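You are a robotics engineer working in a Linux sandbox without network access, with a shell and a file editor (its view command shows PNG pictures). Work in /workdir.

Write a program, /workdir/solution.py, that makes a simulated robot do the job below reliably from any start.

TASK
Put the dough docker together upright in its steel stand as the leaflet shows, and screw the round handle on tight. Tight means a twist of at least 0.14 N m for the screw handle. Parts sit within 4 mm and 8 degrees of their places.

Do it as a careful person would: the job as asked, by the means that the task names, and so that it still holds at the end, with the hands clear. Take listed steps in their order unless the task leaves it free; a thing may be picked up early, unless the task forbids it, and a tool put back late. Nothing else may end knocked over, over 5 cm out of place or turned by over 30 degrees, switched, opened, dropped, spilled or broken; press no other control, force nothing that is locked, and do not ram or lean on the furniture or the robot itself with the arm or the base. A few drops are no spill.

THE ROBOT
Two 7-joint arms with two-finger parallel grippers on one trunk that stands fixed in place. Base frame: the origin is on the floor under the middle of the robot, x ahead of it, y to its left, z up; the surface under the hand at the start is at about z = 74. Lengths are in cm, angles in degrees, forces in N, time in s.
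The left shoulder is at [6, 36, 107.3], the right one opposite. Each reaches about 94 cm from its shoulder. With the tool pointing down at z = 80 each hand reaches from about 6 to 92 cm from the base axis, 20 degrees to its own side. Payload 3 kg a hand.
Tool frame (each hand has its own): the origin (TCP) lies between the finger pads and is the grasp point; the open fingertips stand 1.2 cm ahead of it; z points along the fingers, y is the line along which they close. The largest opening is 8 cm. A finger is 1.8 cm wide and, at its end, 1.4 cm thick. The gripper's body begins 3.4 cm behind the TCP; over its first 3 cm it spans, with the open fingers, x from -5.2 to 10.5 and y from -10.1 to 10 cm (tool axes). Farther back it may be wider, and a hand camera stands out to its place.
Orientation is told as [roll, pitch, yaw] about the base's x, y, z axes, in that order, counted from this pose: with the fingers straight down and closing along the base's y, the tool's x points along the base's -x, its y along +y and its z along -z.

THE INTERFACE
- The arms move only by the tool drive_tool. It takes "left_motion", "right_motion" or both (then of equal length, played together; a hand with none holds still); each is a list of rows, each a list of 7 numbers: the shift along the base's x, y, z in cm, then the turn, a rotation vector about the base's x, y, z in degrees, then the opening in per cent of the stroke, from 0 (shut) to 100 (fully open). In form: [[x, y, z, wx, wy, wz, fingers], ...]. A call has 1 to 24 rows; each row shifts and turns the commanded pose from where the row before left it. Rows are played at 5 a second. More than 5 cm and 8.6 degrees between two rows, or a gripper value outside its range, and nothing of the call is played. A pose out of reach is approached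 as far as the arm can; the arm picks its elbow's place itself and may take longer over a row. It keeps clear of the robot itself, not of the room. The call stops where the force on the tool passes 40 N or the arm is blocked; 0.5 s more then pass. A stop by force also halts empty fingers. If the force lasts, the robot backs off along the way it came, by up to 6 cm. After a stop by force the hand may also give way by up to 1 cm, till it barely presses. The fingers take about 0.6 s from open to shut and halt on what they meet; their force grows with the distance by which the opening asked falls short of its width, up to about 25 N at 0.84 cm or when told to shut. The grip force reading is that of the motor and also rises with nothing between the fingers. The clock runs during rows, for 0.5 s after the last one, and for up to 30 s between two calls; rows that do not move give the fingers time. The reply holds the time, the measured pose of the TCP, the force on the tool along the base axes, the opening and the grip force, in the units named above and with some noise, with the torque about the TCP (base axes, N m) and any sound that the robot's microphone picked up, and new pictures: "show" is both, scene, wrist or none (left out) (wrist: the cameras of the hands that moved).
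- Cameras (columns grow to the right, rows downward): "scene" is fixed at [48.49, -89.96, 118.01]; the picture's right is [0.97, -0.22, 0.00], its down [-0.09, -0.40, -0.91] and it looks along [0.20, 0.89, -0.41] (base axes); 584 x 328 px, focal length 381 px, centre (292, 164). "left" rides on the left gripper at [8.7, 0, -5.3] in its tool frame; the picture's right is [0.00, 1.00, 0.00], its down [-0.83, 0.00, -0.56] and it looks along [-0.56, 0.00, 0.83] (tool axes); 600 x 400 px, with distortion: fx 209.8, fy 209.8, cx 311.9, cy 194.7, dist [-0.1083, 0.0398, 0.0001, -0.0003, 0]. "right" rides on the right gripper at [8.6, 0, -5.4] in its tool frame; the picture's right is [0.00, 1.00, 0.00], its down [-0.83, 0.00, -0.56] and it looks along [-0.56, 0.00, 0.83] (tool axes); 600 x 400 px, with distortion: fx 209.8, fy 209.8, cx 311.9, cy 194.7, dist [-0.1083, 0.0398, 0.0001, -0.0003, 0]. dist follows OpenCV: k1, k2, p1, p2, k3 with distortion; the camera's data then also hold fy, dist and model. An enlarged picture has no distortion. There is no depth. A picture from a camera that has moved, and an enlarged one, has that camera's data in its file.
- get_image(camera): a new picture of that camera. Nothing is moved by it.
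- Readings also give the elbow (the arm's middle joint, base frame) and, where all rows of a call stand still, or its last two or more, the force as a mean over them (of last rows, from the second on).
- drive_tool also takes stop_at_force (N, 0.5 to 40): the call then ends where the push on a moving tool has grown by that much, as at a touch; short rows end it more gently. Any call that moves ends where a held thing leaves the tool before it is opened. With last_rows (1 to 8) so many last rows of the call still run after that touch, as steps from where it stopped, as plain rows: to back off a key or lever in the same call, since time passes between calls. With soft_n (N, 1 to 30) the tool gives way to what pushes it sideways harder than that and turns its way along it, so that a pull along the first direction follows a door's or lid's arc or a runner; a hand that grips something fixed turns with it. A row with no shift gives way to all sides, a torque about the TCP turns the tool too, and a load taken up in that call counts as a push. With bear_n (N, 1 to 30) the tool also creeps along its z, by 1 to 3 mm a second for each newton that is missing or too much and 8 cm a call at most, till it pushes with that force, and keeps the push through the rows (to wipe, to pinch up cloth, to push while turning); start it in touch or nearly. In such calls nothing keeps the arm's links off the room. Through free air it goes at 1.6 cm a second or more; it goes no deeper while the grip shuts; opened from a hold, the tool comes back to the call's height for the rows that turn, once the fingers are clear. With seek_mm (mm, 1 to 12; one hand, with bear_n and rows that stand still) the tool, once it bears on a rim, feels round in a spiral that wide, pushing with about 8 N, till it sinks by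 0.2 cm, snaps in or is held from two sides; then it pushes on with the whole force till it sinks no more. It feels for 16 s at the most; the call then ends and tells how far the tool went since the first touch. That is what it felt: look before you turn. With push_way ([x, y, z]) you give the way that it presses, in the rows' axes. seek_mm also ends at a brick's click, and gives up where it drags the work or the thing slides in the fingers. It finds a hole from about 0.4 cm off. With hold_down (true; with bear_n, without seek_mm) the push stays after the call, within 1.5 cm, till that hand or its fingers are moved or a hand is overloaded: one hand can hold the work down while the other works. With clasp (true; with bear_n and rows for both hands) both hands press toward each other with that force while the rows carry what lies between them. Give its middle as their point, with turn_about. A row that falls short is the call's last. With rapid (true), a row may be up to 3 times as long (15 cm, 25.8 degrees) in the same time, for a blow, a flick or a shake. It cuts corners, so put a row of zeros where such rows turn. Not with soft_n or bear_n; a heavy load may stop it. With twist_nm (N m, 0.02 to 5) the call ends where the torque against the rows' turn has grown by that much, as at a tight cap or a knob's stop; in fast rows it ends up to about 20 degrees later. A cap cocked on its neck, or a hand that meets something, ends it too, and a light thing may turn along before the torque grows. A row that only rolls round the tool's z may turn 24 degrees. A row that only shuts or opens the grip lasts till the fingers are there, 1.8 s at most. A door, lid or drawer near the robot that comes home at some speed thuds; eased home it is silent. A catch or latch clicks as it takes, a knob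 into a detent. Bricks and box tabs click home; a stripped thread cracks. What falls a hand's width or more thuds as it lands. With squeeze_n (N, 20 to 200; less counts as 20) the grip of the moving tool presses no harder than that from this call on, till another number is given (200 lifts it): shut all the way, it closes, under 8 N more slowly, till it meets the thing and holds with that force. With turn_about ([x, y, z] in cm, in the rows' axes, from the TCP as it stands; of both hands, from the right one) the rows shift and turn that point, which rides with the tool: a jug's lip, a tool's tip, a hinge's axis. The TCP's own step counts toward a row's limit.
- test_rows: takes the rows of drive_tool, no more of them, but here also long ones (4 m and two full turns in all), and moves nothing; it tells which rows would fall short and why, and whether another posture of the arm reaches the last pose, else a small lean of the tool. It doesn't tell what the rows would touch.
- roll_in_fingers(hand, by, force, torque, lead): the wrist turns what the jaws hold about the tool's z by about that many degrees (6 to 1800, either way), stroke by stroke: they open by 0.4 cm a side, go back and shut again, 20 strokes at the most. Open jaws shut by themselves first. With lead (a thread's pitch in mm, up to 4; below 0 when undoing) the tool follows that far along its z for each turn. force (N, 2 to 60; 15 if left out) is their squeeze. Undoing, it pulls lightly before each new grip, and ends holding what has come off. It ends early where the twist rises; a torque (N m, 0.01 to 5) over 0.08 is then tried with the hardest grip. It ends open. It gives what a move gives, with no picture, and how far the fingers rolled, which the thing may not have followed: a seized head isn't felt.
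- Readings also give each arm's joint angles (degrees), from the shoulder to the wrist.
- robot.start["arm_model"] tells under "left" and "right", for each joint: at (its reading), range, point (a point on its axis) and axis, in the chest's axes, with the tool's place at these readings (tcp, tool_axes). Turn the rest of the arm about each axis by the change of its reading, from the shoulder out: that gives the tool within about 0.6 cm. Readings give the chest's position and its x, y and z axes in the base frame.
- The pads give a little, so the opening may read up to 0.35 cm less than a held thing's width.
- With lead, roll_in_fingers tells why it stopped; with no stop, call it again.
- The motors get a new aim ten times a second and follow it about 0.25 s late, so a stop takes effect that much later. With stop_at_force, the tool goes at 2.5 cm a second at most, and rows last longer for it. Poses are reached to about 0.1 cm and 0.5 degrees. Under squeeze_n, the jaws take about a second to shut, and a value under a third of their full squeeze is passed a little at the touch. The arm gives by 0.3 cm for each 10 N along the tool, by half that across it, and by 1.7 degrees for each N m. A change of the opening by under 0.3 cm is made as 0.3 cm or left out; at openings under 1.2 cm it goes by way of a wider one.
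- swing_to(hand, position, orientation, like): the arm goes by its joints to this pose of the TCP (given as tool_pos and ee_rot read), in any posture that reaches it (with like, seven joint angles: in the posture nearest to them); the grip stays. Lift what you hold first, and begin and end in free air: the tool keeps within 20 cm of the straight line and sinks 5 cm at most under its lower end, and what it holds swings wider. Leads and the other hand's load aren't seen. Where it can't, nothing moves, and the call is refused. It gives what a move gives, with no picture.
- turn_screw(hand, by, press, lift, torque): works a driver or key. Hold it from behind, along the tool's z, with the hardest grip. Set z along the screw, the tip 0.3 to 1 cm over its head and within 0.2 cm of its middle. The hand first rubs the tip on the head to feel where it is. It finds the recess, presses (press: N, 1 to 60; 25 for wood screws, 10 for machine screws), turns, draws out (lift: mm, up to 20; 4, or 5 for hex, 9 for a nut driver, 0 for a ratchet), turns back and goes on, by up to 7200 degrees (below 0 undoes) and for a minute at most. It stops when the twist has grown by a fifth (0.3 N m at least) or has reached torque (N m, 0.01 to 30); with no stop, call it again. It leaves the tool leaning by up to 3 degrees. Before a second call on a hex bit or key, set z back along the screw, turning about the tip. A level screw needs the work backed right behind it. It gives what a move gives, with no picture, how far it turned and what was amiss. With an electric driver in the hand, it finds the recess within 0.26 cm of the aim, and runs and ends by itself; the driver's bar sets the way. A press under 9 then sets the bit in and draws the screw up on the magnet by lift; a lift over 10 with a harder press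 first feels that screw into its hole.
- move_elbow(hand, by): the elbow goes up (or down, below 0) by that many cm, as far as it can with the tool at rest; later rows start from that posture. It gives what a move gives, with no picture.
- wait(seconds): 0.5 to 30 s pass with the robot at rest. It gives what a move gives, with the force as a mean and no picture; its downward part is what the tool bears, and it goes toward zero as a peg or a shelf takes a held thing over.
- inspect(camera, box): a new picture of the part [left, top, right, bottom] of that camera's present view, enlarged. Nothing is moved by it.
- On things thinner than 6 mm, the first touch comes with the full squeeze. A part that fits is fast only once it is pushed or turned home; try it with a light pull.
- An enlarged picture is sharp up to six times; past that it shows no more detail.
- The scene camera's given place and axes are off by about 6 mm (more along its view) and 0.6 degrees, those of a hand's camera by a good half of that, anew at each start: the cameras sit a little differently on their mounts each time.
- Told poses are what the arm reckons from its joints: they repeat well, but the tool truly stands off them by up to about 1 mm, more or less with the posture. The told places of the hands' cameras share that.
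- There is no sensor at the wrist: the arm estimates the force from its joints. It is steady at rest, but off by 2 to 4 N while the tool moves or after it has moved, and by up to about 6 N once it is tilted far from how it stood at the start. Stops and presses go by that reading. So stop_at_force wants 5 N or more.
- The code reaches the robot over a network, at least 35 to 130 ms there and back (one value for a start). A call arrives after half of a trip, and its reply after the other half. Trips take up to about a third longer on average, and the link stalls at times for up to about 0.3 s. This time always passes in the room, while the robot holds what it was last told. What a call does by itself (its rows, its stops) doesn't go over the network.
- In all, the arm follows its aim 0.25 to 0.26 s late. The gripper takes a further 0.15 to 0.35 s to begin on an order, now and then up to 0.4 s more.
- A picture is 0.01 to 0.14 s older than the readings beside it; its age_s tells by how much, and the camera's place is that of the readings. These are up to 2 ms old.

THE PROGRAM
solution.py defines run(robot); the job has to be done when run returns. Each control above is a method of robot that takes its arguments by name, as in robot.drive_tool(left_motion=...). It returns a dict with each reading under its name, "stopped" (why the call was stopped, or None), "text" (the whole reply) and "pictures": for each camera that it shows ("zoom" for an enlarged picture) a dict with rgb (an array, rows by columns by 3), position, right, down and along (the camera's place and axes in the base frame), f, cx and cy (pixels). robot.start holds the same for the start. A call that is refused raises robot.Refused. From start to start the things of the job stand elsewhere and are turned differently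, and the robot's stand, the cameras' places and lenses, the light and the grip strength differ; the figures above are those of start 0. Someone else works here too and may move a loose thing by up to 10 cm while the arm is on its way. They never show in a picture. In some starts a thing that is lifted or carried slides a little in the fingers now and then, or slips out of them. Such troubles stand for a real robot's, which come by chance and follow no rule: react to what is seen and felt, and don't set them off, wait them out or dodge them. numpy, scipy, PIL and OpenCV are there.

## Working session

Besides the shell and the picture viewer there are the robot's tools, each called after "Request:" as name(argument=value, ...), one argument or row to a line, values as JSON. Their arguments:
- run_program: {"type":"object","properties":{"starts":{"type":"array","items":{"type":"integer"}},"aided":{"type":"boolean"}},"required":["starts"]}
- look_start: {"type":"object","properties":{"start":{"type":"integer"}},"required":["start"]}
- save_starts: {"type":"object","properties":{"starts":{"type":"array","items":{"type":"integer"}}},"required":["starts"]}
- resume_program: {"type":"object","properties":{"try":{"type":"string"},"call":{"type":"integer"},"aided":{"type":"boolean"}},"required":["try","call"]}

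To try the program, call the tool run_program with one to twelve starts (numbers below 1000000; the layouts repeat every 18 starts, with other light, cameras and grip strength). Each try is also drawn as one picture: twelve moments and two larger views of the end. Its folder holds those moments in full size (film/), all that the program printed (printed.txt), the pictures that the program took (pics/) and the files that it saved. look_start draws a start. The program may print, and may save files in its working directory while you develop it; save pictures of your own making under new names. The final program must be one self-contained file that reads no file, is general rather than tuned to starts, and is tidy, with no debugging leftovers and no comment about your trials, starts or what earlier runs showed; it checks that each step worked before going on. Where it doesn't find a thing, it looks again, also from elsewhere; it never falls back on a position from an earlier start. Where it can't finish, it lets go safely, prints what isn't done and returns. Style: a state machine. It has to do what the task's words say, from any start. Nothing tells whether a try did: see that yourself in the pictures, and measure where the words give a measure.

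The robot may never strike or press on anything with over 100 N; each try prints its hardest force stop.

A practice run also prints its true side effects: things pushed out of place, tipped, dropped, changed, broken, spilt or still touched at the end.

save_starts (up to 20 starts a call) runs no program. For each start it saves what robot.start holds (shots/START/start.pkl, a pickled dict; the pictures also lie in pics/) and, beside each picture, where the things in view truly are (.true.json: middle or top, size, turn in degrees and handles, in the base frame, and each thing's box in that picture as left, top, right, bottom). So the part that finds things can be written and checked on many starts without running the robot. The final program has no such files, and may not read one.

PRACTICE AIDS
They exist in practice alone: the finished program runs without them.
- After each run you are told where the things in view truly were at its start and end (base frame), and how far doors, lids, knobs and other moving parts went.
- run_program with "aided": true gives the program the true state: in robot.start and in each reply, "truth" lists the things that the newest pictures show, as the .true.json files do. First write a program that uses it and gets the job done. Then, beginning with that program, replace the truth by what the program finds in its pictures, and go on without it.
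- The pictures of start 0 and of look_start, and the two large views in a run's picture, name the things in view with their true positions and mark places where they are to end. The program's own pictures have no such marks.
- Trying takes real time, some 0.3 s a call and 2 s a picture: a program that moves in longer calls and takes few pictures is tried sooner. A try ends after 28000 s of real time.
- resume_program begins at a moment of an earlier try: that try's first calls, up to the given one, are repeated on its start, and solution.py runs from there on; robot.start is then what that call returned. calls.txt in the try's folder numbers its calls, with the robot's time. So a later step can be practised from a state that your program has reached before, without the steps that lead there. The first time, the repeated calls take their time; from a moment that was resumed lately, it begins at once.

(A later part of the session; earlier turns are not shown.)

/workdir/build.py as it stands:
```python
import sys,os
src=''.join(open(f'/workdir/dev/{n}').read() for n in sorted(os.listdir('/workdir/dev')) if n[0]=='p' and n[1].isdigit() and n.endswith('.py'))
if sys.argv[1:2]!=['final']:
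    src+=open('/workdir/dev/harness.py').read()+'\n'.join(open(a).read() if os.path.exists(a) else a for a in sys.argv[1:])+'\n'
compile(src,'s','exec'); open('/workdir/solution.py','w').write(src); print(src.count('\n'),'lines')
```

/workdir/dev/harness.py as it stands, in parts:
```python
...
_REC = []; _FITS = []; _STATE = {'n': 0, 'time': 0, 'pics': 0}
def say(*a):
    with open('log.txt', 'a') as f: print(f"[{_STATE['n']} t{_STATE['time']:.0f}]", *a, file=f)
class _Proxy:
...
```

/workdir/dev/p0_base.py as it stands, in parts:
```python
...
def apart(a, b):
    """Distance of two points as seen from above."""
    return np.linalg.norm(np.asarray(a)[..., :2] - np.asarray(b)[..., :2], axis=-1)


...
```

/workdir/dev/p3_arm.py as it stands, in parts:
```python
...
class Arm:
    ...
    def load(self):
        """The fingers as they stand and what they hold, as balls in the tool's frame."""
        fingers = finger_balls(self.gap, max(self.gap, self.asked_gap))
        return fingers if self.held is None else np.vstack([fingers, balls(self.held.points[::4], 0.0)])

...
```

View /workdir/runs/016_start45/film.png

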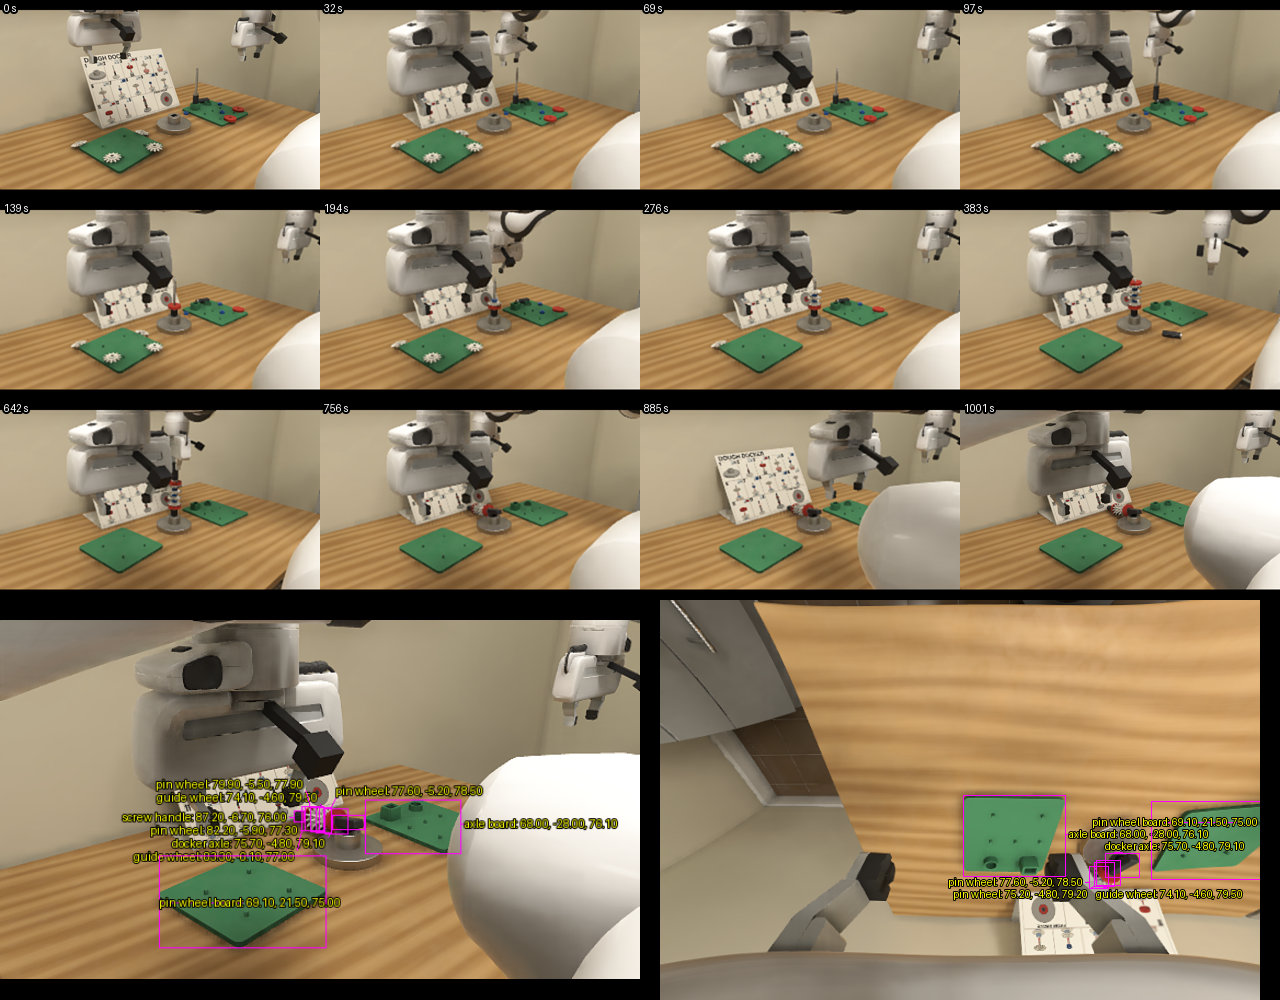

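```bash
cd /workdir && cat > dev/tr.py <<'E'
# tr.py run from to names...  calls with truth
import pickle,numpy as np,sys
R=pickle.load(open(f'/workdir/runs/{sys.argv[1]}/rec.pkl','rb')); names=sys.argv[4:] or ['axle','handle']
off=0
for i,(n,k,r) in enumerate(R['rec']):
    if not(int(sys.argv[2])<=i+1<=int(sys.argv[3])) or not isinstance(r,dict) or 'time' not in r: continue
    h=k.get('hand') or ('left' if 'left_motion' in k else 'right'); mot=k.get(h+'_motion')
    T=[f"{t['name'].split()[-1 if 'docker' in t['name'] or 'screw' in t['name'] else 0]} {t['centre']} t{t['tilt']} y{t['yaw']:.0f}" for t in r.get('truth',[]) if any(m in t['name'] and 'board' not in t['name'] for m in names)]
    print(i+1,n[:5],h[0],r['time'],r[h+'_tool_pos'],r[h+'_ee_rot'],'gap',r[h+'_finger_gap'],'F',r[h+'_force'],'' if mot is None else (len(mot),np.round(np.sum(mot,0)[:6],1).tolist(),round(mot[-1][6])),(r['stopped'] or '')[:60],r.get('fingers rolled',''),'|',' ; '.join(T), *[l for l in r['text'].split('\n') if 'heard' in l])
E
for s in 37 38 39 40 42 43 44 48; do n=$(grep "roll_in" runs/016_start$s/log.txt | tail -1 | sed 's/\[\([0-9]*\).*/\1/'); echo "== $s"; python3 dev/tr.py 016_start$s $((n-3)) $((n+1)) | grep -v "(1, " | sed 's/, /,/g' | cut -c1-260; done
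```

```text
== 37
385 roll_ l 653.5 [64.41,-3.44,99.33] [0.0,0.0,-170.7] gap 3.74 F [0.4,-2.0,1.0]  the twist at the wrist rose to the torque asked for 259.0 | axle [64.5,-3.5,84.8] t0 y-92 ; handle [64.5,-3.5,96.8] t0 y74
387 roll_ l 668.7 [64.5,-3.5,99.29] [-0.1,0.0,177.8] gap 3.74 F [-0.5,-0.7,0.4]  the twist at the wrist rose to the torque asked for 9.0 | axle [64.5,-3.5,84.8] t0 y-90 ; handle [64.5,-3.5,96.8] t0 y76
388 drive l 670.0 [64.41,-3.52,105.29] [-0.1,0.0,177.8] gap 4.03 F [0.0,-1.5,0.0] (4,[0.0,0.0,6.0,0.0,0.0,0.0],50)   | axle [64.5,-3.5,84.8] t0 y-90 ; handle [64.5,-3.5,96.8] t0 y76
== 38
384 roll_ r 667.0 [64.51,1.49,99.34] [0.0,-0.2,69.6] gap 3.74 F [0.8,1.5,-1.6]  the twist at the wrist rose to the torque asked for 282.0 | axle [64.5,1.5,84.8] t0 y-93 ; handle [64.5,1.5,96.8] t0 y133
386 roll_ r 681.2 [64.53,1.45,99.35] [0.0,-0.1,60.4] gap 3.65 F [0.6,2.0,-1.1]  the twist at the wrist rose to the torque asked for 2.0 | axle [64.5,1.5,84.8] t0 y-90 ; handle [64.5,1.5,96.8] t0 y134
387 drive r 682.6 [64.48,1.48,105.37] [0.0,-0.2,60.4] gap 3.96 F [-0.8,0.8,-1.2] (4,[0.0,0.0,6.0,0.0,0.0,0.0],50)   | axle [64.5,1.5,84.8] t0 y-90 ; handle [64.5,1.5,96.8] t0 y134
== 39
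360 roll_ r 630.6 [69.49,-8.51,99.46] [0.2,-0.6,81.2] gap 3.66 F [1.7,0.4,1.3]  the twist at the wrist rose to the torque asked for 255.0 | axle [69.3,-8.5,84.8] t2 y-90 ; handle [68.9,-8.4,96.9] t2 y115
362 roll_ r 645.3 [69.49,-8.42,99.55] [-0.2,-0.4,65.0] gap 3.73 F [0.7,1.4,0.8]  the twist at the wrist rose to the torque asked for 8.0 | axle [69.5,-8.5,84.8] t0 y-90 ; handle [69.5,-8.5,96.8] t0 y115
363 drive r 646.7 [69.48,-8.48,105.5] [-0.2,-0.3,65.0] gap 4.03 F [0.7,1.4,1.7] (4,[0.0,0.0,6.0,0.0,0.0,0.0],50)   | axle [69.5,-8.5,84.8] t0 y-90 ; handle [69.5,-8.5,96.8] t0 y115
== 40
393 roll_ l 628.2 [64.55,-3.4,99.27] [0.1,0.7,-172.1] gap 3.74 F [-0.9,1.8,-1.4]  the twist at the wrist rose to the torque asked for 266.0 | axle [64.5,-3.5,84.8] t0 y-90 ; handle [64.5,-3.5,96.8] t0 y-107
395 roll_ l 642.6 [64.55,-3.42,99.34] [0.1,0.2,167.8] gap 3.74 F [-1.3,-0.7,-0.8]  the twist at the wrist rose to the torque asked for 9.0 | axle [64.5,-3.5,84.8] t0 y-93 ; handle [64.5,-3.5,96.8] t0 y-110
396 drive l 644.0 [64.52,-3.39,105.37] [0.1,0.2,167.7] gap 4.03 F [-2.1,0.5,-1.0] (4,[0.0,0.0,6.0,0.0,0.0,0.0],50)   | axle [64.5,-3.5,84.8] t0 y-93 ; handle [64.5,-3.5,96.8] t0 y-110
== 42
502 roll_ r 825.8 [69.39,-3.46,99.32] [0.4,-0.3,71.2] gap 3.71 F [3.5,-0.8,-2.7]  the twist at the wrist rose to the torque asked for 277.0 | axle [69.2,-3.4,84.8] t2 y-90 ; handle [68.8,-3.3,96.9] t2 y-92
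505 roll_ r 840.6 [69.48,-3.46,99.38] [0.0,-0.2,61.8] gap 3.74 F [0.1,-2.1,-1.1]  the twist at the wrist rose to the torque asked for 2.0 | axle [69.5,-3.5,84.8] t0 y-90 ; handle [69.5,-3.5,96.8] t0 y-92
506 drive r 842.0 [69.48,-3.48,105.37] [0.0,-0.3,61.8] gap 4.06 F [1.4,-0.4,-2.5] (4,[0.0,0.0,6.0,0.0,0.0,0.0],50)   | axle [69.5,-3.5,84.8] t0 y-90 ; handle [69.5,-3.5,96.8] t0 y-92
== 43
370 roll_ r 644.8 [69.5,-3.48,99.28] [0.0,0.4,60.7] gap 3.76 F [-0.1,-0.6,-0.9]  the twist at the wrist rose to the torque asked for 298.0 | axle [69.5,-3.5,84.8] t0 y-92 ; handle [69.5,-3.5,96.8] t0 y-19
372 roll_ r 664.3 [69.46,-3.42,99.37] [-0.2,0.2,47.4] gap 5.68 F [0.2,-0.5,-1.7]  the twist at the wrist rose to the torque asked for 8.0 | axle [69.5,-3.5,84.8] t0 y-91 ; handle [69.5,-3.5,96.8] t0 y-22
373 drive r 665.7 [69.45,-3.4,105.33] [-0.2,0.2,47.4] gap 3.96 F [-0.9,-1.3,-1.4] (4,[0.0,0.0,6.0,0.0,0.0,0.0],50)   | axle [69.5,-3.5,84.8] t0 y-91 ; handle [69.5,-3.5,96.8] t0 y-22
== 44
329 roll_ r 568.5 [64.48,-8.61,99.25] [0.1,0.1,56.7] gap 3.74 F [0.0,0.6,1.4]  the twist at the wrist rose to the torque asked for 277.0 | axle [64.5,-8.5,84.8] t0 y-93 ; handle [64.5,-8.5,96.8] t0 y-167
331 roll_ r 582.5 [64.38,-8.56,99.35] [-0.1,-0.1,47.7] gap 3.67 F [-0.7,0.3,2.0]  the twist at the wrist rose to the torque asked for 2.0 | axle [64.5,-8.4,84.8] t0 y-90 ; handle [64.5,-8.4,96.8] t0 y-165
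332 drive r 583.9 [64.38,-8.55,105.33] [-0.1,-0.1,47.7] gap 3.95 F [-0.8,-1.4,-0.8] (4,[0.0,0.0,6.0,0.0,0.0,0.0],50)   | axle [64.5,-8.4,84.8] t0 y-90 ; handle [64.5,-8.4,96.8] t0 y-165
== 48
389 roll_ l 665.8 [74.53,11.49,99.36] [0.1,-0.4,-162.1] gap 3.74 F [0.6,-1.6,-1.2]  the twist at the wrist rose to the torque asked for 259.0 | axle [74.5,11.5,84.8] t0 y-93 ; handle [74.5,11.5,96.8] t0 y-81
391 roll_ l 679.4 [74.51,11.52,99.41] [-0.1,0.4,-168.3] gap 3.65 F [1.6,-0.3,-1.0]  the twist at the wrist rose to the torque asked for 2.0 | axle [74.5,11.3,84.8] t2 y-91 ; handle [74.6,11.0,96.9] t2 y-79
392 drive l 680.8 [74.48,11.54,105.41] [0.0,0.5,-168.4] gap 4.06 F [0.8,-0.6,-1.6] (4,[0.0,0.0,6.0,0.0,0.0,0.0],50)   | axle [74.7,11.3,89.0] t5 y-90 ; handle [74.7,12.3,100.9] t5 y-78
```

```bash
cd /workdir && python3 dev/tr.py 016_start39 359 363 | sed 's/, /,/g' | cut -c1-260;  python3 dev/tr.py 016_start42 501 506 | sed 's/, /,/g' | cut -c1-260; python3 dev/tr.py 016_start48 389 396 | sed 's/, /,/g' | cut -c1-260; python3 - <<'E'
import pickle
R=pickle.load(open('/workdir/runs/016_start43/rec.pkl','rb')); print(R['rec'][371][2]['text'][:1500])
R=pickle.load(open('/workdir/runs/016_start45/rec.pkl','rb')); print([l for l in R['rec'][357][2]['text'].split('\n') if not l.startswith('left')])
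E
```

```text
359 drive r 594.2 [69.48,-8.4,99.52] [0.0,-0.1,-60.7] gap 4.05 F [0.3,1.1,1.9] (1,[0.1,0.0,0.0,0.1,0.0,0.0],50)   | axle [69.5,-8.5,84.8] t0 y-93 ; handle [69.5,-8.5,96.9] t0 y22
360 roll_ r 630.6 [69.49,-8.51,99.46] [0.2,-0.6,81.2] gap 3.66 F [1.7,0.4,1.3]  the twist at the wrist rose to the torque asked for 255.0 | axle [69.3,-8.5,84.8] t2 y-90 ; handle [68.9,-8.4,96.9] t2 y115
361 drive r 632.0 [69.47,-8.4,99.51] [0.0,-0.2,81.2] gap 4.05 F [0.8,0.9,1.8] (1,[-0.0,0.1,0.1,-0.6,-0.1,-0.0],50)   | axle [69.5,-8.5,84.8] t0 y-90 ; handle [69.5,-8.5,96.8] t0 y115
362 roll_ r 645.3 [69.49,-8.42,99.55] [-0.2,-0.4,65.0] gap 3.73 F [0.7,1.4,0.8]  the twist at the wrist rose to the torque asked for 8.0 | axle [69.5,-8.5,84.8] t0 y-90 ; handle [69.5,-8.5,96.8] t0 y115
363 drive r 646.7 [69.48,-8.48,105.5] [-0.2,-0.3,65.0] gap 4.03 F [0.7,1.4,1.7] (4,[0.0,0.0,6.0,0.0,0.0,0.0],50)   | axle [69.5,-8.5,84.8] t0 y-90 ; handle [69.5,-8.5,96.8] t0 y115
501 drive r 790.2 [69.39,-3.47,99.39] [0.2,0.1,-64.0] gap 4.06 F [-0.1,-1.0,-1.2] (1,[0.0,0.1,0.3,0.1,-0.3,0.0],50)   | axle [69.5,-3.5,84.8] t0 y-93 ; handle [69.5,-3.5,96.9] t0 y178
502 roll_ r 825.8 [69.39,-3.46,99.32] [0.4,-0.3,71.2] gap 3.71 F [3.5,-0.8,-2.7]  the twist at the wrist rose to the torque asked for 277.0 | axle [69.2,-3.4,84.8] t2 y-90 ; handle [68.8,-3.3,96.9] t2 y-92
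503 drive r 827.1 [69.51,-3.53,99.35] [0.1,0.0,71.2] gap 3.98 F [2.9,0.2,-4.4] (1,[0.0,-0.1,0.1,-0.4,-0.3,-0.0],50)   | axle [69.2,-3.4,84.8] t2 y-90 ; handle [68.8,-3.3,96.9] t2 y-92
504 drive r 827.9 [69.44,-3.52,99.35] [0.0,0.0,71.2] gap 3.94 F [4.6,-0.3,-5.1] (1,[-0.1,0.0,0.0,-0.0,-0.1,-0.0],50)   | axle [69.2,-3.4,84.8] t2 y-90 ; handle [68.8,-3.3,96.9] t2 y-92
505 roll_ r 840.6 [69.48,-3.46,99.38] [0.0,-0.2,61.8] gap 3.74 F [0.1,-2.1,-1.1]  the twist at the wrist rose to the torque asked for 2.0 | axle [69.5,-3.5,84.8] t0 y-90 ; handle [69.5,-3.5,96.8] t0 y-92
506 drive r 842.0 [69.48,-3.48,105.37] [0.0,-0.3,61.8] gap 4.06 F [1.4,-0.4,-2.5] (4,[0.0,0.0,6.0,0.0,0.0,0.0],50)   | axle [69.5,-3.5,84.8] t0 y-90 ; handle [69.5,-3.5,96.8] t0 y-92
389 roll_ l 665.8 [74.53,11.49,99.36] [0.1,-0.4,-162.1] gap 3.74 F [0.6,-1.6,-1.2]  the twist at the wrist rose to the torque asked for 259.0 | axle [74.5,11.5,84.8] t0 y-93 ; handle [74.5,11.5,96.8] t0 y-81
390 drive l 667.1 [74.49,11.55,99.42] [0.0,0.1,-162.2] gap 4.03 F [0.4,-0.7,-0.6] (1,[-0.1,0.0,0.1,0.2,-0.3,-0.0],50)   | axle [74.5,11.5,84.8] t0 y-93 ; handle [74.5,11.5,96.8] t0 y-81
391 roll_ l 679.4 [74.51,11.52,99.41] [-0.1,0.4,-168.3] gap 3.65 F [1.6,-0.3,-1.0]  the twist at the wrist rose to the torque asked for 2.0 | axle [74.5,11.3,84.8] t2 y-91 ; handle [74.6,11.0,96.9] t2 y-79
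392 drive l 680.8 [74.48,11.54,105.41] [0.0,0.5,-168.4] gap 4.06 F [0.8,-0.6,-1.6] (4,[0.0,0.0,6.0,0.0,0.0,0.0],50)   | axle [74.7,11.3,89.0] t5 y-90 ; handle [74.7,12.3,100.9] t5 y-78
393 drive l 685.4 [78.04,16.44,104.25] [0.0,-0.1,-19.8] gap 8.0 F [0.0,-2.3,-0.3] (20,[3.6,4.9,-1.1,-0.3,-0.1,148.6],100)   | axle [75.1,24.0,77.8] t88 y-8 ; handle [75.3,36.0,78.1] t88 y-4 heard: thud
395 drive l 687.1 [75.79,2.83,104.27] [0.1,-0.1,-19.9] gap 8.0 F [0.3,1.3,-1.4] (5,[-2.3,-13.6,0.0,0.0,0.0,0.0],100)   | axle [75.1,24.0,77.8] t88 y-8 ; handle [75.3,36.0,78.1] t88 y-4
time: 664.3
left_tool_pos: [41.94, 35.95, 102.03]
left_ee_rot: [0.3, -0.3, 0.0]
left_force: [0.3, 0.1, -0.4]
left_mean force: [0.32, 0.08, -0.35]
left_ft_torque: [-0.05, -0.19, 0.11]
left_finger_gap: 8.0
left_grip_force: 0.0
left_joint angles: [-8.8, -30.6, 9.1, 156.5, 5.4, 53.6, -4.2]
left_elbow: [-2.79, 33.27, 138.59]
right_tool_pos: [69.46, -3.42, 99.37]
right_ee_rot: [-0.2, 0.2, 47.4]
right_force: [0.2, -0.5, -1.7]
right_mean force: [0.31, -0.52, -1.68]
right_ft_torque: [-0.01, -0.04, 0.0]
right_finger_gap: 5.68
right_grip_force: 0.0
right_joint angles: [18.3, 34.1, 11.7, 81.7, -7.5, 65.1, -16.1]
right_elbow: [28.6, -26.7, 128.93]
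chest position: [-0.0, 0.0, 107.3]
chest axes: [[1.0, 0.0, 0.0], [0.0, 1.0, 0.0], [0.0, 0.0, 1.0]]
fingers rolled: 8.0
strokes: 2
stopped: the twist at the wrist rose to the torque asked for
['time: 657.2', 'right_tool_pos: [69.54, -3.37, 99.42]', 'right_ee_rot: [0.1, 0.2, 56.1]', 'right_force: [0.2, -1.7, -1.7]', 'right_mean force: [0.26, -1.71, -1.39]', 'right_ft_torque: [0.35, 0.24, -0.18]', 'right_finger_gap: 3.63', 'right_grip_force: 0.1', 'right_joint angles: [17.0, 34.5, 13.3, 81.2, -8.3, 65.5, -24.5]', 'right_elbow: [28.9, -27.02, 128.8]', 'chest position: [0.01, -0.01, 107.3]', 'chest axes: [[1.0, 0.0, 0.0], [0.0, 1.0, 0.0], [0.0, 0.0, 1.0]]', 'fingers rolled: 3.0', 'strokes: 2', 'stopped: the twist at the wrist rose to the torque asked for']
```

```bash
cd /workdir && python3 dev/rv.py 016_start45 2 1.0 339 336 && ls runs/016_start45/ck_03*; sed -n 355,359p runs/016_start45/calls.txt | cut -c1-200; cat dev/s_screw.py | head -30
```

```text
runs/016_start45/ck_0304.pkl
runs/016_start45/ck_0312.pkl
runs/016_start45/ck_0327.pkl
runs/016_start45/ck_0335.pkl
runs/016_start45/ck_0345.pkl
runs/016_start45/ck_0367.pkl
355 642.1 s roll_in_fingers
356 643.4 s drive_tool
357 644.2 s drive_tool
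358 657.2 s roll_in_fingers
359 658.6 s drive_tool
RESUME='/workdir/runs/009_start4/ck_0291.pkl'
STOP_AT=lambda j,n: j.setbacks>1
def _screw(j):
    _pk.dump(('screw',_snapshot(j),{}),open(f"ck_{_STATE['n']:04d}.pkl",'wb'))
    arm=j.arm; tip=j.scene.built[0].place[2,3]
    def tell(t):
        say(t,'ferrule under tip',round(tip-carry(arm.tool@arm.held.place,Z*-3.5)[2],2),arm.pose,'F',arm.reading('force'),'T',arm.reading('ft_torque'),'gap',arm.gap,'q7',arm.reading('joint angles')[6])
    tell('start')
    arm.drive(shifted(arm.aim,-Z*1.6),step=.2,stop_at_force=6); tell('touch')
    arm.look(carry(arm.tool,arm.held.points),1)
    for k in range(2):
        arm.call('drive_tool',**{arm.side+'_motion':[[0,0,0,0,0,-15,0]]*4},bear_n=5); tell('turned 60')
    for k in range(3):
        r=arm.call('roll_in_fingers',hand=arm.side,by=900,force=20,torque=0.22,lead=1.25); tell('rolled'); say(r['text'][-600:])
        arm.look(carry(j.scene.built[0].place,lathe((2,-2),(2,5))),1)
        if 'twist' in str(r['stopped']) or 'tight' in r['text'] or 'rose' in r['text']: break
    arm.aim=arm.pose; arm.release(); j.rise(arm,6)
    arm.call('inspect',camera='scene',box=[200,60,440,195])
Job.screw=_screw
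```

View /tmp/m.png

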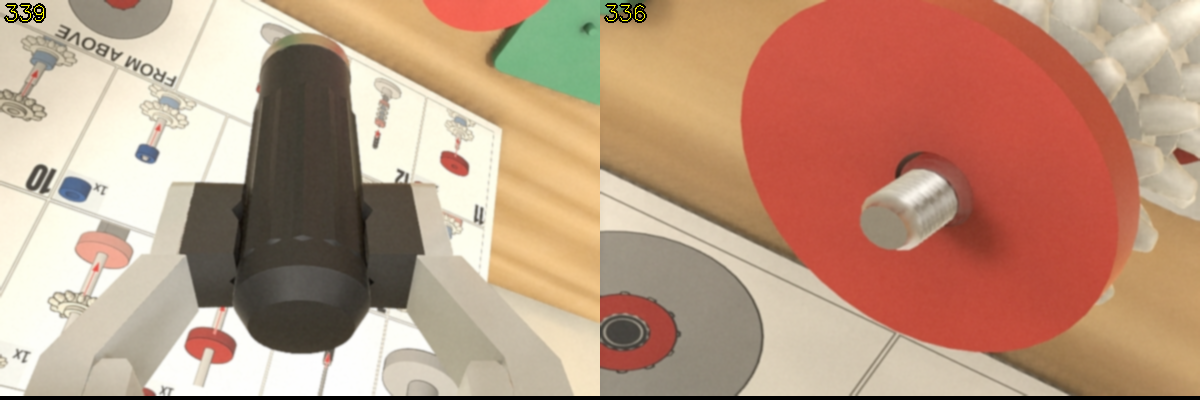

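```bash
cd /workdir && python3 - <<'E'
import pickle
R=pickle.load(open('/workdir/runs/016_start45/rec.pkl','rb')); r=R['rec'][357][2]
print([k for k in r]); print([t for t in r['truth'] if 'handle' in t['name'] or 'axle' in t['name'] or 'stand' in t['name']])
E
cat > dev/s_stick.py <<'E'
def _st(r):
    T={t['name']:t for t in r.get('truth',[])}
    return ' '.join(f"{n.split()[1]} {T[n]['centre']} t{T[n]['tilt']} y{T[n]['yaw']:.0f}" for n in ('docker axle','screw handle','docker stand') if n in T)
def _stuck(r):
    T={t['name']:t for t in r.get('truth',[])}
    return T['screw handle']['tilt']>=1 and apart(T['screw handle']['centre'],(69.5,-3.5))>.3
def _exp(proxy):
    robot=proxy._r
    def call(tag,name,**kw):
        r=getattr(robot,name)(**kw); _STATE['n']+=1; _STATE['time']=r.get('time',0); _REC.append((name,kw,r))
        if 'time' in r: say(tag,r['right_tool_pos'],r['right_ee_rot'],'gap',r['right_finger_gap'],'F',r['right_force'],'T',r['right_ft_torque'],(r['stopped'] or '')[:70],r.get('fingers rolled',''),_st(r),[l for l in r['text'].split('\n') if 'heard' in l],'STUCK' if _stuck(r) else '')
        return r
    def rows(tag,rs,**kw): return call(tag,'drive_tool',right_motion=rs,**kw)
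    def centre(r,yaw=60):
        for _ in range(2):
            p=np.r_[r['right_tool_pos'],r['right_ee_rot']]; d=np.r_[69.48,-3.46,99.4,0,0,yaw]-p; n=int(abs(d[5])/8)+1
            r=robot.drive_tool(right_motion=[[*(d/n),50]]*n); _STATE['n']+=1
        return r
    EXP(call,rows,centre)
def run(robot):
    try: _exp(_Proxy(robot))
    except Exception: say(_tb.format_exc())
    _pk.dump(dict(start=robot.start, rec=_REC, fits=[], views={}), open('rec.pkl', 'wb'))
E
cat > dev/s_stick1.py <<'E'
def EXP(call,rows,centre):
    n=0
    for k in range(12):
        r=call(f'A{k} roll','roll_in_fingers',hand='right',by=900,force=20,torque=.25,lead=1.25)
        if _stuck(r):
            n+=1
            call('pic','inspect',camera='right',box=[200,180,420,327])
            for g in (50,57,64,72,82,100):
                r=rows(f'  open {g}',[[0,0,0,0,0,0,g]])
                if not _stuck(r): break
            if _stuck(r): say('STILL STUCK'); return
            r=rows('  back',[[0,0,0,0,0,0,50]])
        r=centre(r)
        if n>=4: break
E
python3 build.py dev/s_stick.py dev/s_stick1.py
```

```text
['stopped', 'text', 'time', 'left_tool_pos', 'left_ee_rot', 'left_force', 'left_mean force', 'left_ft_torque', 'left_finger_gap', 'left_grip_force', 'left_joint angles', 'left_elbow', 'right_tool_pos', 'right_ee_rot', 'right_force', 'right_mean force', 'right_ft_torque', 'right_finger_gap', 'right_grip_force', 'right_joint angles', 'right_elbow', 'chest position', 'chest axes', 'fingers rolled', 'strokes', 'truth', 'pictures']
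[{'name': 'docker axle', 'centre': [69.7, -3.6, 84.8], 'size': [2.6, 2.6, 19.6], 'yaw': -90.0, 'tilt': 2, 'foot_top_z': [75.0, 94.7]}, {'name': 'screw handle', 'centre': [69.9, -3.8, 96.9], 'size': [2.5, 2.5, 7.0], 'yaw': 145.0, 'tilt': 2, 'foot_top_z': [93.3, 100.4]}, {'name': 'docker stand', 'centre': [69.5, -3.5, 76.6], 'size': [14.0, 14.0, 5.2], 'yaw': -90.0, 'tilt': 0, 'foot_top_z': [74.0, 79.2]}, {'name': 'axle board', 'centre': [68.0, -28.0, 76.1], 'size': [20.0, 23.0, 4.2], 'yaw': -91.0, 'tilt': 0, 'foot_top_z': [74.0, 78.2]}]
1715 lines
```

Request:
resume_program(
  try="016_start45",
  call=357,
  aided=true,
)

```text
start 45: the program ran to its end; ended at 833 s after 44 calls; force stops 0; side effects: none; picture: runs/017_start45/film.png
truly, at the start (base frame, cm): docker axle middle [75.1, -22.6, 85.0], turned -91.0 degrees; guide wheel middle [57.6, -24.7, 75.7], turned -110.0 degrees; pin wheel middle [60.2, 14.4, 75.9], turned -67.0 degrees; spacer middle [64.0, -28.0, 75.7], turned -24.0 degrees; pin wheel middle [63.8, 28.1, 75.9], turned -69.0 degrees; spacer middle [70.7, -35.7, 75.7], turned -108.0 degrees; pin wheel middle [72.3, 10.3, 75.1], turned -100.0 degrees; spacer middle [75.4, -16.9, 74.5], turned -148.0 degrees; pin wheel middle [79.8, 31.7, 75.1], turned -89.0 degrees; guide wheel middle [61.0, -36.3, 75.7], turned 149.0 degrees; screw handle middle [78.1, -31.3, 76.4], turned -107.0 degrees; pin wheel board middle [69.1, 21.5, 75.0], turned -81.0 degrees; axle board middle [68.0, -28.0, 76.1], turned -91.0 degrees; docker stand middle [69.5, -3.5, 76.6], turned -90.0 degrees
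truly, at the end (base frame, cm): docker axle middle [69.5, -3.4, 84.8], turned -91.0 degrees; guide wheel middle [69.5, -3.5, 83.1], turned -148.0 degrees; pin wheel middle [69.5, -3.4, 86.7], turned -89.0 degrees; spacer middle [69.5, -3.4, 87.9], turned -5.0 degrees; pin wheel middle [69.5, -3.5, 89.0], turned -149.0 degrees; spacer middle [69.5, -3.4, 90.2], turned -113.0 degrees; pin wheel middle [69.5, -3.5, 84.3], turned -58.0 degrees; spacer middle [69.5, -3.4, 85.5], turned 106.0 degrees; pin wheel middle [69.5, -3.4, 91.4], turned -179.0 degrees; guide wheel middle [69.5, -3.4, 92.6], turned -152.0 degrees; screw handle middle [69.5, -3.4, 96.8], turned 145.0 degrees; docker stand middle [69.5, -3.5, 76.6], turned -90.0 degrees; docker leaflet middle [95.0, -1.8, 87.3], turned -92.0 degrees; axle board middle [68.0, -28.0, 76.1], turned -91.0 degrees; pin wheel board middle [69.1, 21.5, 75.0], turned -81.0 degrees
```

```bash
cd /workdir; sed 's/, /,/g; s/the twist at the wrist rose to the torque asked for/TW/' runs/017_start45/log.txt | cut -c1-260
```

```text
[1 t657] A0 roll [69.55,-3.38,99.42] [0.1,0.2,56.1] gap 3.63 F [0.2,-1.7,-1.7] T [0.35,0.24,-0.18] TW 3.0 axle [69.7,-3.6,84.8] t2 y-90 handle [69.9,-3.8,96.9] t2 y145 stand [69.5,-3.5,76.6] t0 y-90 [] STUCK
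[3 t659]   open 50 [69.55,-3.38,99.42] [0.1,0.2,56.1] gap 4.03 F [0.3,-1.7,-1.5] T [0.36,0.25,-0.18]   axle [69.7,-3.6,84.9] t2 y-90 handle [70.1,-3.9,96.9] t2 y145 stand [69.5,-3.5,76.6] t0 y-90 [] STUCK
[4 t660]   open 57 [69.55,-3.39,99.42] [0.1,0.2,56.1] gap 4.55 F [0.3,-2.0,-1.0] T [0.37,0.26,-0.15]   axle [69.5,-3.5,84.8] t0 y-90 handle [69.5,-3.5,96.8] t0 y145 stand [69.5,-3.5,76.6] t0 y-90 [] 
[5 t661]   back [69.55,-3.39,99.41] [0.1,0.2,56.1] gap 4.03 F [0.2,-2.2,-1.0] T [0.39,0.25,-0.16]   axle [69.5,-3.5,84.8] t0 y-90 handle [69.5,-3.5,96.8] t0 y145 stand [69.5,-3.5,76.6] t0 y-90 [] 
[8 t676] A1 roll [69.46,-3.54,99.5] [0.1,-0.4,41.2] gap 3.74 F [0.8,0.0,-0.5] T [-0.16,0.25,-0.14] TW 18.0 axle [69.5,-3.5,84.8] t0 y-90 handle [69.5,-3.5,96.8] t0 y145 stand [69.5,-3.5,76.6] t0 y-90 [] 
[11 t691] A2 roll [69.49,-3.49,99.39] [0.0,0.3,40.8] gap 3.74 F [1.3,0.8,0.5] T [-0.13,0.51,-0.32] TW 9.0 axle [69.5,-3.4,84.8] t0 y-91 handle [69.5,-3.5,96.8] t0 y144 stand [69.5,-3.5,76.6] t0 y-90 [] 
[14 t706] A3 roll [69.5,-3.48,99.35] [-0.1,0.1,41.3] gap 3.74 F [1.1,-0.3,-0.9] T [-0.11,0.35,-0.26] TW 9.0 axle [69.5,-3.5,84.8] t0 y-93 handle [69.5,-3.5,96.8] t0 y142 stand [69.5,-3.5,76.6] t0 y-90 [] 
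[17 t721] A4 roll [69.51,-3.41,99.32] [0.0,-0.4,51.6] gap 3.66 F [1.9,-2.3,-0.6] T [0.14,0.18,-0.29] TW 8.0 axle [69.5,-3.5,84.8] t0 y-90 handle [69.5,-3.5,96.8] t0 y145 stand [69.5,-3.5,76.6] t0 y-90 [] 
[20 t736] A5 roll [69.53,-3.5,99.39] [0.0,-0.2,38.0] gap 3.77 F [2.1,0.3,-1.3] T [0.09,0.41,-0.29] TW 12.0 axle [69.5,-3.5,84.8] t0 y-90 handle [69.5,-3.5,96.8] t0 y146 stand [69.5,-3.5,76.6] t0 y-90 [] 
[23 t751] A6 roll [69.53,-3.37,99.41] [0.0,0.3,49.8] gap 3.63 F [0.9,0.5,0.1] T [-0.04,0.24,-0.06] TW 3.0 axle [69.7,-3.6,84.8] t1 y-91 handle [69.9,-3.8,96.9] t1 y145 stand [69.5,-3.5,76.6] t0 y-90 [] STUCK
[25 t753]   open 50 [69.53,-3.37,99.41] [0.0,0.3,49.8] gap 4.03 F [1.2,0.2,0.6] T [-0.04,0.27,-0.04]   axle [69.7,-3.6,84.9] t2 y-90 handle [70.0,-3.9,96.9] t2 y145 stand [69.5,-3.5,76.6] t0 y-90 [] STUCK
[26 t754]   open 57 [69.53,-3.37,99.42] [0.0,0.3,49.8] gap 4.55 F [1.0,0.2,0.7] T [-0.04,0.25,-0.05]   axle [69.5,-3.4,84.8] t0 y-90 handle [69.5,-3.4,96.8] t0 y145 stand [69.5,-3.5,76.6] t0 y-90 [] 
[27 t755]   back [69.53,-3.37,99.41] [0.0,0.3,49.8] gap 4.03 F [1.2,0.1,0.5] T [-0.03,0.27,-0.05]   axle [69.5,-3.4,84.8] t0 y-90 handle [69.5,-3.4,96.8] t0 y145 stand [69.5,-3.5,76.6] t0 y-90 [] 
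[30 t770] A7 roll [69.49,-3.44,99.38] [-0.1,-0.2,40.7] gap 3.74 F [-0.7,0.1,0.4] T [0.04,0.1,-0.14] TW 18.0 axle [69.5,-3.5,84.8] t0 y-91 handle [69.5,-3.5,96.8] t0 y144 stand [69.5,-3.5,76.6] t0 y-90 [] 
[33 t785] A8 roll [69.52,-3.44,99.49] [0.0,0.0,40.3] gap 3.63 F [1.0,-0.1,-0.1] T [0.08,0.24,-0.11] TW 9.0 axle [69.5,-3.5,84.8] t0 y-93 handle [69.5,-3.5,96.8] t0 y143 stand [69.5,-3.5,76.6] t0 y-90 [] 
[36 t801] A9 roll [69.45,-3.55,99.4] [0.1,0.2,41.5] gap 3.74 F [1.8,-2.5,0.7] T [0.23,0.49,-0.2] TW 9.0 axle [69.5,-3.5,84.8] t0 y-93 handle [69.5,-3.5,96.8] t0 y142 stand [69.5,-3.5,76.6] t0 y-90 [] 
[39 t816] A10 roll [69.48,-3.45,99.36] [0.0,-0.1,50.4] gap 3.66 F [-0.9,-1.0,-0.6] T [-0.02,0.17,-0.32] TW 9.0 axle [69.5,-3.5,84.8] t0 y-91 handle [69.5,-3.5,96.8] t0 y144 stand [69.5,-3.5,76.6] t0 y-90 [] 
[42 t831] A11 roll [69.51,-3.49,99.48] [0.0,-0.3,40.9] gap 3.74 F [0.8,-1.0,-0.9] T [0.11,0.17,-0.29] TW 18.0 axle [69.5,-3.4,84.8] t0 y-91 handle [69.5,-3.4,96.8] t0 y145 stand [69.5,-3.5,76.6] t0 y-90 [] 
```

```bash
cd /workdir; cat > dev/s_stick2.py <<'E'
def EXP(call,rows,centre):
    r=rows('start',[[0,0,0,0,0,0,50]])
    def free():
        rows('  open',[[0,0,0,0,0,0,75]]); return centre(rows('  back',[[0,0,0,0,0,0,50]]),20)
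    centre(r,20)
    for t in (.1,.15,.2,.26,.35):
        r=call(f'UNDO {t}','roll_in_fingers',hand='right',by=-30,force=20,torque=t); st=r['stopped']; free()
        if not st: break
    for t in (.06,.1,.14,.18,.25,.32,.4,.5,.65):
        r=call(f'DO {t}','roll_in_fingers',hand='right',by=90,force=20,torque=t,lead=1.25); free()
    for t in (.14,.2,.26,.35,.45):
        r=call(f'UNDO {t}','roll_in_fingers',hand='right',by=-30,force=20,torque=t); st=r['stopped']; free()
        if not st: break
E
python3 build.py dev/s_stick.py dev/s_stick2.py
```

```text
1714 lines
```

Request:
resume_program(
  try="016_start45",
  call=357,
  aided=true,
)

```text
start 45: the program ran to its end; ended at 895 s after 73 calls; force stops 0; side effects: none; picture: runs/018_start45/film.png
truly, at the start (base frame, cm): docker axle middle [75.1, -22.6, 85.0], turned -91.0 degrees; guide wheel middle [57.6, -24.7, 75.7], turned -110.0 degrees; pin wheel middle [60.2, 14.4, 75.9], turned -67.0 degrees; spacer middle [64.0, -28.0, 75.7], turned -24.0 degrees; pin wheel middle [63.8, 28.1, 75.9], turned -69.0 degrees; spacer middle [70.7, -35.7, 75.7], turned -108.0 degrees; pin wheel middle [72.3, 10.3, 75.1], turned -100.0 degrees; spacer middle [75.4, -16.9, 74.5], turned -148.0 degrees; pin wheel middle [79.8, 31.7, 75.1], turned -89.0 degrees; guide wheel middle [61.0, -36.3, 75.7], turned 149.0 degrees; screw handle middle [78.1, -31.3, 76.4], turned -107.0 degrees; pin wheel board middle [69.1, 21.5, 75.0], turned -81.0 degrees; axle board middle [68.0, -28.0, 76.1], turned -91.0 degrees; docker stand middle [69.5, -3.5, 76.6], turned -90.0 degrees
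truly, at the end (base frame, cm): docker axle middle [69.5, -3.4, 84.8], turned -90.0 degrees; guide wheel middle [69.5, -3.4, 83.1], turned -148.0 degrees; pin wheel middle [69.5, -3.4, 86.7], turned -89.0 degrees; spacer middle [69.5, -3.4, 87.9], turned -5.0 degrees; pin wheel middle [69.5, -3.4, 89.0], turned -149.0 degrees; spacer middle [69.5, -3.4, 90.2], turned -114.0 degrees; pin wheel middle [69.5, -3.4, 84.3], turned -58.0 degrees; spacer middle [69.5, -3.4, 85.5], turned 106.0 degrees; pin wheel middle [69.5, -3.4, 91.4], turned 180.0 degrees; guide wheel middle [69.5, -3.5, 92.6], turned -153.0 degrees; screw handle middle [69.5, -3.5, 96.9], turned 171.0 degrees; docker stand middle [69.5, -3.5, 76.6], turned -90.0 degrees; docker leaflet middle [95.0, -1.8, 87.3], turned -92.0 degrees; axle board middle [68.0, -28.0, 76.1], turned -91.0 degrees; pin wheel board middle [69.1, 21.5, 75.0], turned -81.0 degrees
```

```bash
cd /workdir && ls && wc -l dev/p*.py && sed 's/, /,/g' runs/018_start45/log.txt | grep -E 'UNDO|DO ' | cut -c1-250
```

```text
build.py
dev
dev_bak_1100
lg.sh
mont.py
pics
runs
shots
solution.py
start0
  115 dev/p0_base.py
  214 dev/p1_vision.py
  149 dev/p2_models.py
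  252 dev/p3_arm.py
  296 dev/p4_scene.py
  168 dev/p5_find.py
  345 dev/p6_job.py
 1539 total
[4 t661] UNDO 0.1 [69.46,-3.49,99.37] [0.1,-0.2,35.0] gap 3.77 F [0.5,0.0,-0.4] T [-0.07,0.25,-0.15] the twist at the wrist rose to the torque asked for -8.0 axle [69.5,-3.5,84.8] t0 y-88 handle [69.5,-3.5,96.9] t0 y162 stand [69.5,-3.5,76.6] t0 y-90
[9 t672] UNDO 0.15 [69.54,-3.44,99.35] [0.0,0.3,50.0] gap 3.74 F [2.7,-0.1,-0.2] T [-0.05,0.4,-0.11]  -30.0 axle [69.5,-3.5,84.8] t0 y-87 handle [69.5,-3.5,96.9] t0 y-168 stand [69.5,-3.5,76.6] t0 y-90 [] 
[14 t690] DO 0.06 [69.46,-3.45,99.41] [-0.1,0.0,-11.3] gap 3.74 F [1.1,-0.1,0.0] T [0.06,0.38,-0.18] the twist at the wrist rose to the torque asked for 22.0 axle [69.5,-3.4,84.8] t0 y-90 handle [69.5,-3.5,96.9] t0 y159 stand [69.5,-3.5,76.6] t0 y-90
[19 t708] DO 0.1 [69.52,-3.52,99.38] [-0.1,-0.2,10.5] gap 3.74 F [0.3,-0.3,0.5] T [-0.12,0.25,-0.2] the twist at the wrist rose to the torque asked for 2.0 axle [69.5,-3.5,84.8] t0 y-91 handle [69.5,-3.5,96.8] t0 y149 stand [69.5,-3.5,76.6] t0 y-90 [
[24 t725] DO 0.14 [69.43,-3.39,99.42] [0.4,-0.1,11.6] gap 3.74 F [0.9,0.1,0.1] T [0.0,0.35,-0.09] the twist at the wrist rose to the torque asked for 2.0 axle [69.6,-3.5,84.8] t0 y-90 handle [69.6,-3.5,96.8] t0 y145 stand [69.5,-3.5,76.6] t0 y-90 [] 
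[29 t742] DO 0.18 [69.56,-3.5,99.37] [0.1,-0.1,6.0] gap 3.74 F [1.2,0.1,0.0] T [-0.03,0.35,-0.39] the twist at the wrist rose to the torque asked for 9.0 axle [69.5,-3.4,84.8] t0 y-91 handle [69.5,-3.4,96.8] t0 y145 stand [69.5,-3.5,76.6] t0 y-90 [] 
[34 t760] DO 0.25 [69.53,-3.43,99.49] [-0.1,-0.3,-13.1] gap 3.74 F [3.2,-1.9,1.4] T [0.27,0.6,-0.16] the twist at the wrist rose to the torque asked for 18.0 axle [69.5,-3.5,84.8] t0 y-93 handle [69.5,-3.5,96.8] t0 y142 stand [69.5,-3.5,76.6] t0 y-90
[39 t778] DO 0.32 [69.52,-3.41,99.44] [-0.1,0.1,12.9] gap 3.63 F [0.9,-0.9,1.5] T [0.12,0.23,-0.09] the twist at the wrist rose to the torque asked for 2.0 axle [69.5,-3.4,84.8] t0 y-90 handle [69.5,-3.5,96.8] t0 y145 stand [69.5,-3.5,76.6] t0 y-90 [
[44 t803] DO 0.4 [69.41,-3.5,99.44] [0.0,-0.2,-28.5] gap 3.74 F [1.9,-1.3,1.0] T [0.04,0.53,-0.21]  90.0 axle [69.5,-3.5,84.8] t0 y-91 handle [69.5,-3.5,96.8] t0 y144 stand [69.5,-3.5,76.6] t0 y-90 [] 
[49 t818] DO 0.5 [69.73,-3.72,99.42] [-0.2,0.1,-70.5] gap 3.74 F [2.2,1.5,0.3] T [-0.21,0.53,-0.28]  90.0 axle [69.5,-3.4,84.8] t0 y-90 handle [69.5,-3.4,96.8] t0 y145 stand [69.5,-3.5,76.6] t0 y-90 [] 
[54 t843] DO 0.65 [69.53,-3.55,99.45] [0.2,0.0,-45.0] gap 3.74 F [1.4,0.3,0.9] T [-0.02,0.49,-0.27]  90.0 axle [69.5,-3.4,84.8] t0 y-90 handle [69.5,-3.4,96.8] t0 y145 stand [69.5,-3.5,76.6] t0 y-90 [] 
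[59 t862] UNDO 0.14 [69.56,-3.51,99.47] [-0.1,-0.2,30.1] gap 3.74 F [2.4,-0.7,0.0] T [-0.14,0.37,-0.34] the twist at the wrist rose to the torque asked for -3.0 axle [69.5,-3.5,84.8] t0 y-90 handle [69.5,-3.5,96.8] t0 y146 stand [69.5,-3.5,76.6] t0 y
[64 t880] UNDO 0.2 [69.43,-3.43,99.38] [0.0,0.2,34.8] gap 3.74 F [3.6,-1.3,0.4] T [0.21,0.55,-0.28] the twist at the wrist rose to the torque asked for -7.0 axle [69.5,-3.4,84.8] t0 y-89 handle [69.5,-3.5,96.8] t0 y152 stand [69.5,-3.5,76.6] t0 y-90 
[69 t890] UNDO 0.26 [69.47,-3.44,99.41] [-0.8,-0.1,50.2] gap 3.63 F [0.8,-0.6,-1.6] T [0.07,0.3,-0.1]  -30.0 axle [69.7,-3.6,84.8] t2 y-89 handle [69.9,-3.8,96.9] t2 y-178 stand [69.5,-3.5,76.6] t0 y-90 [] STUCK
```

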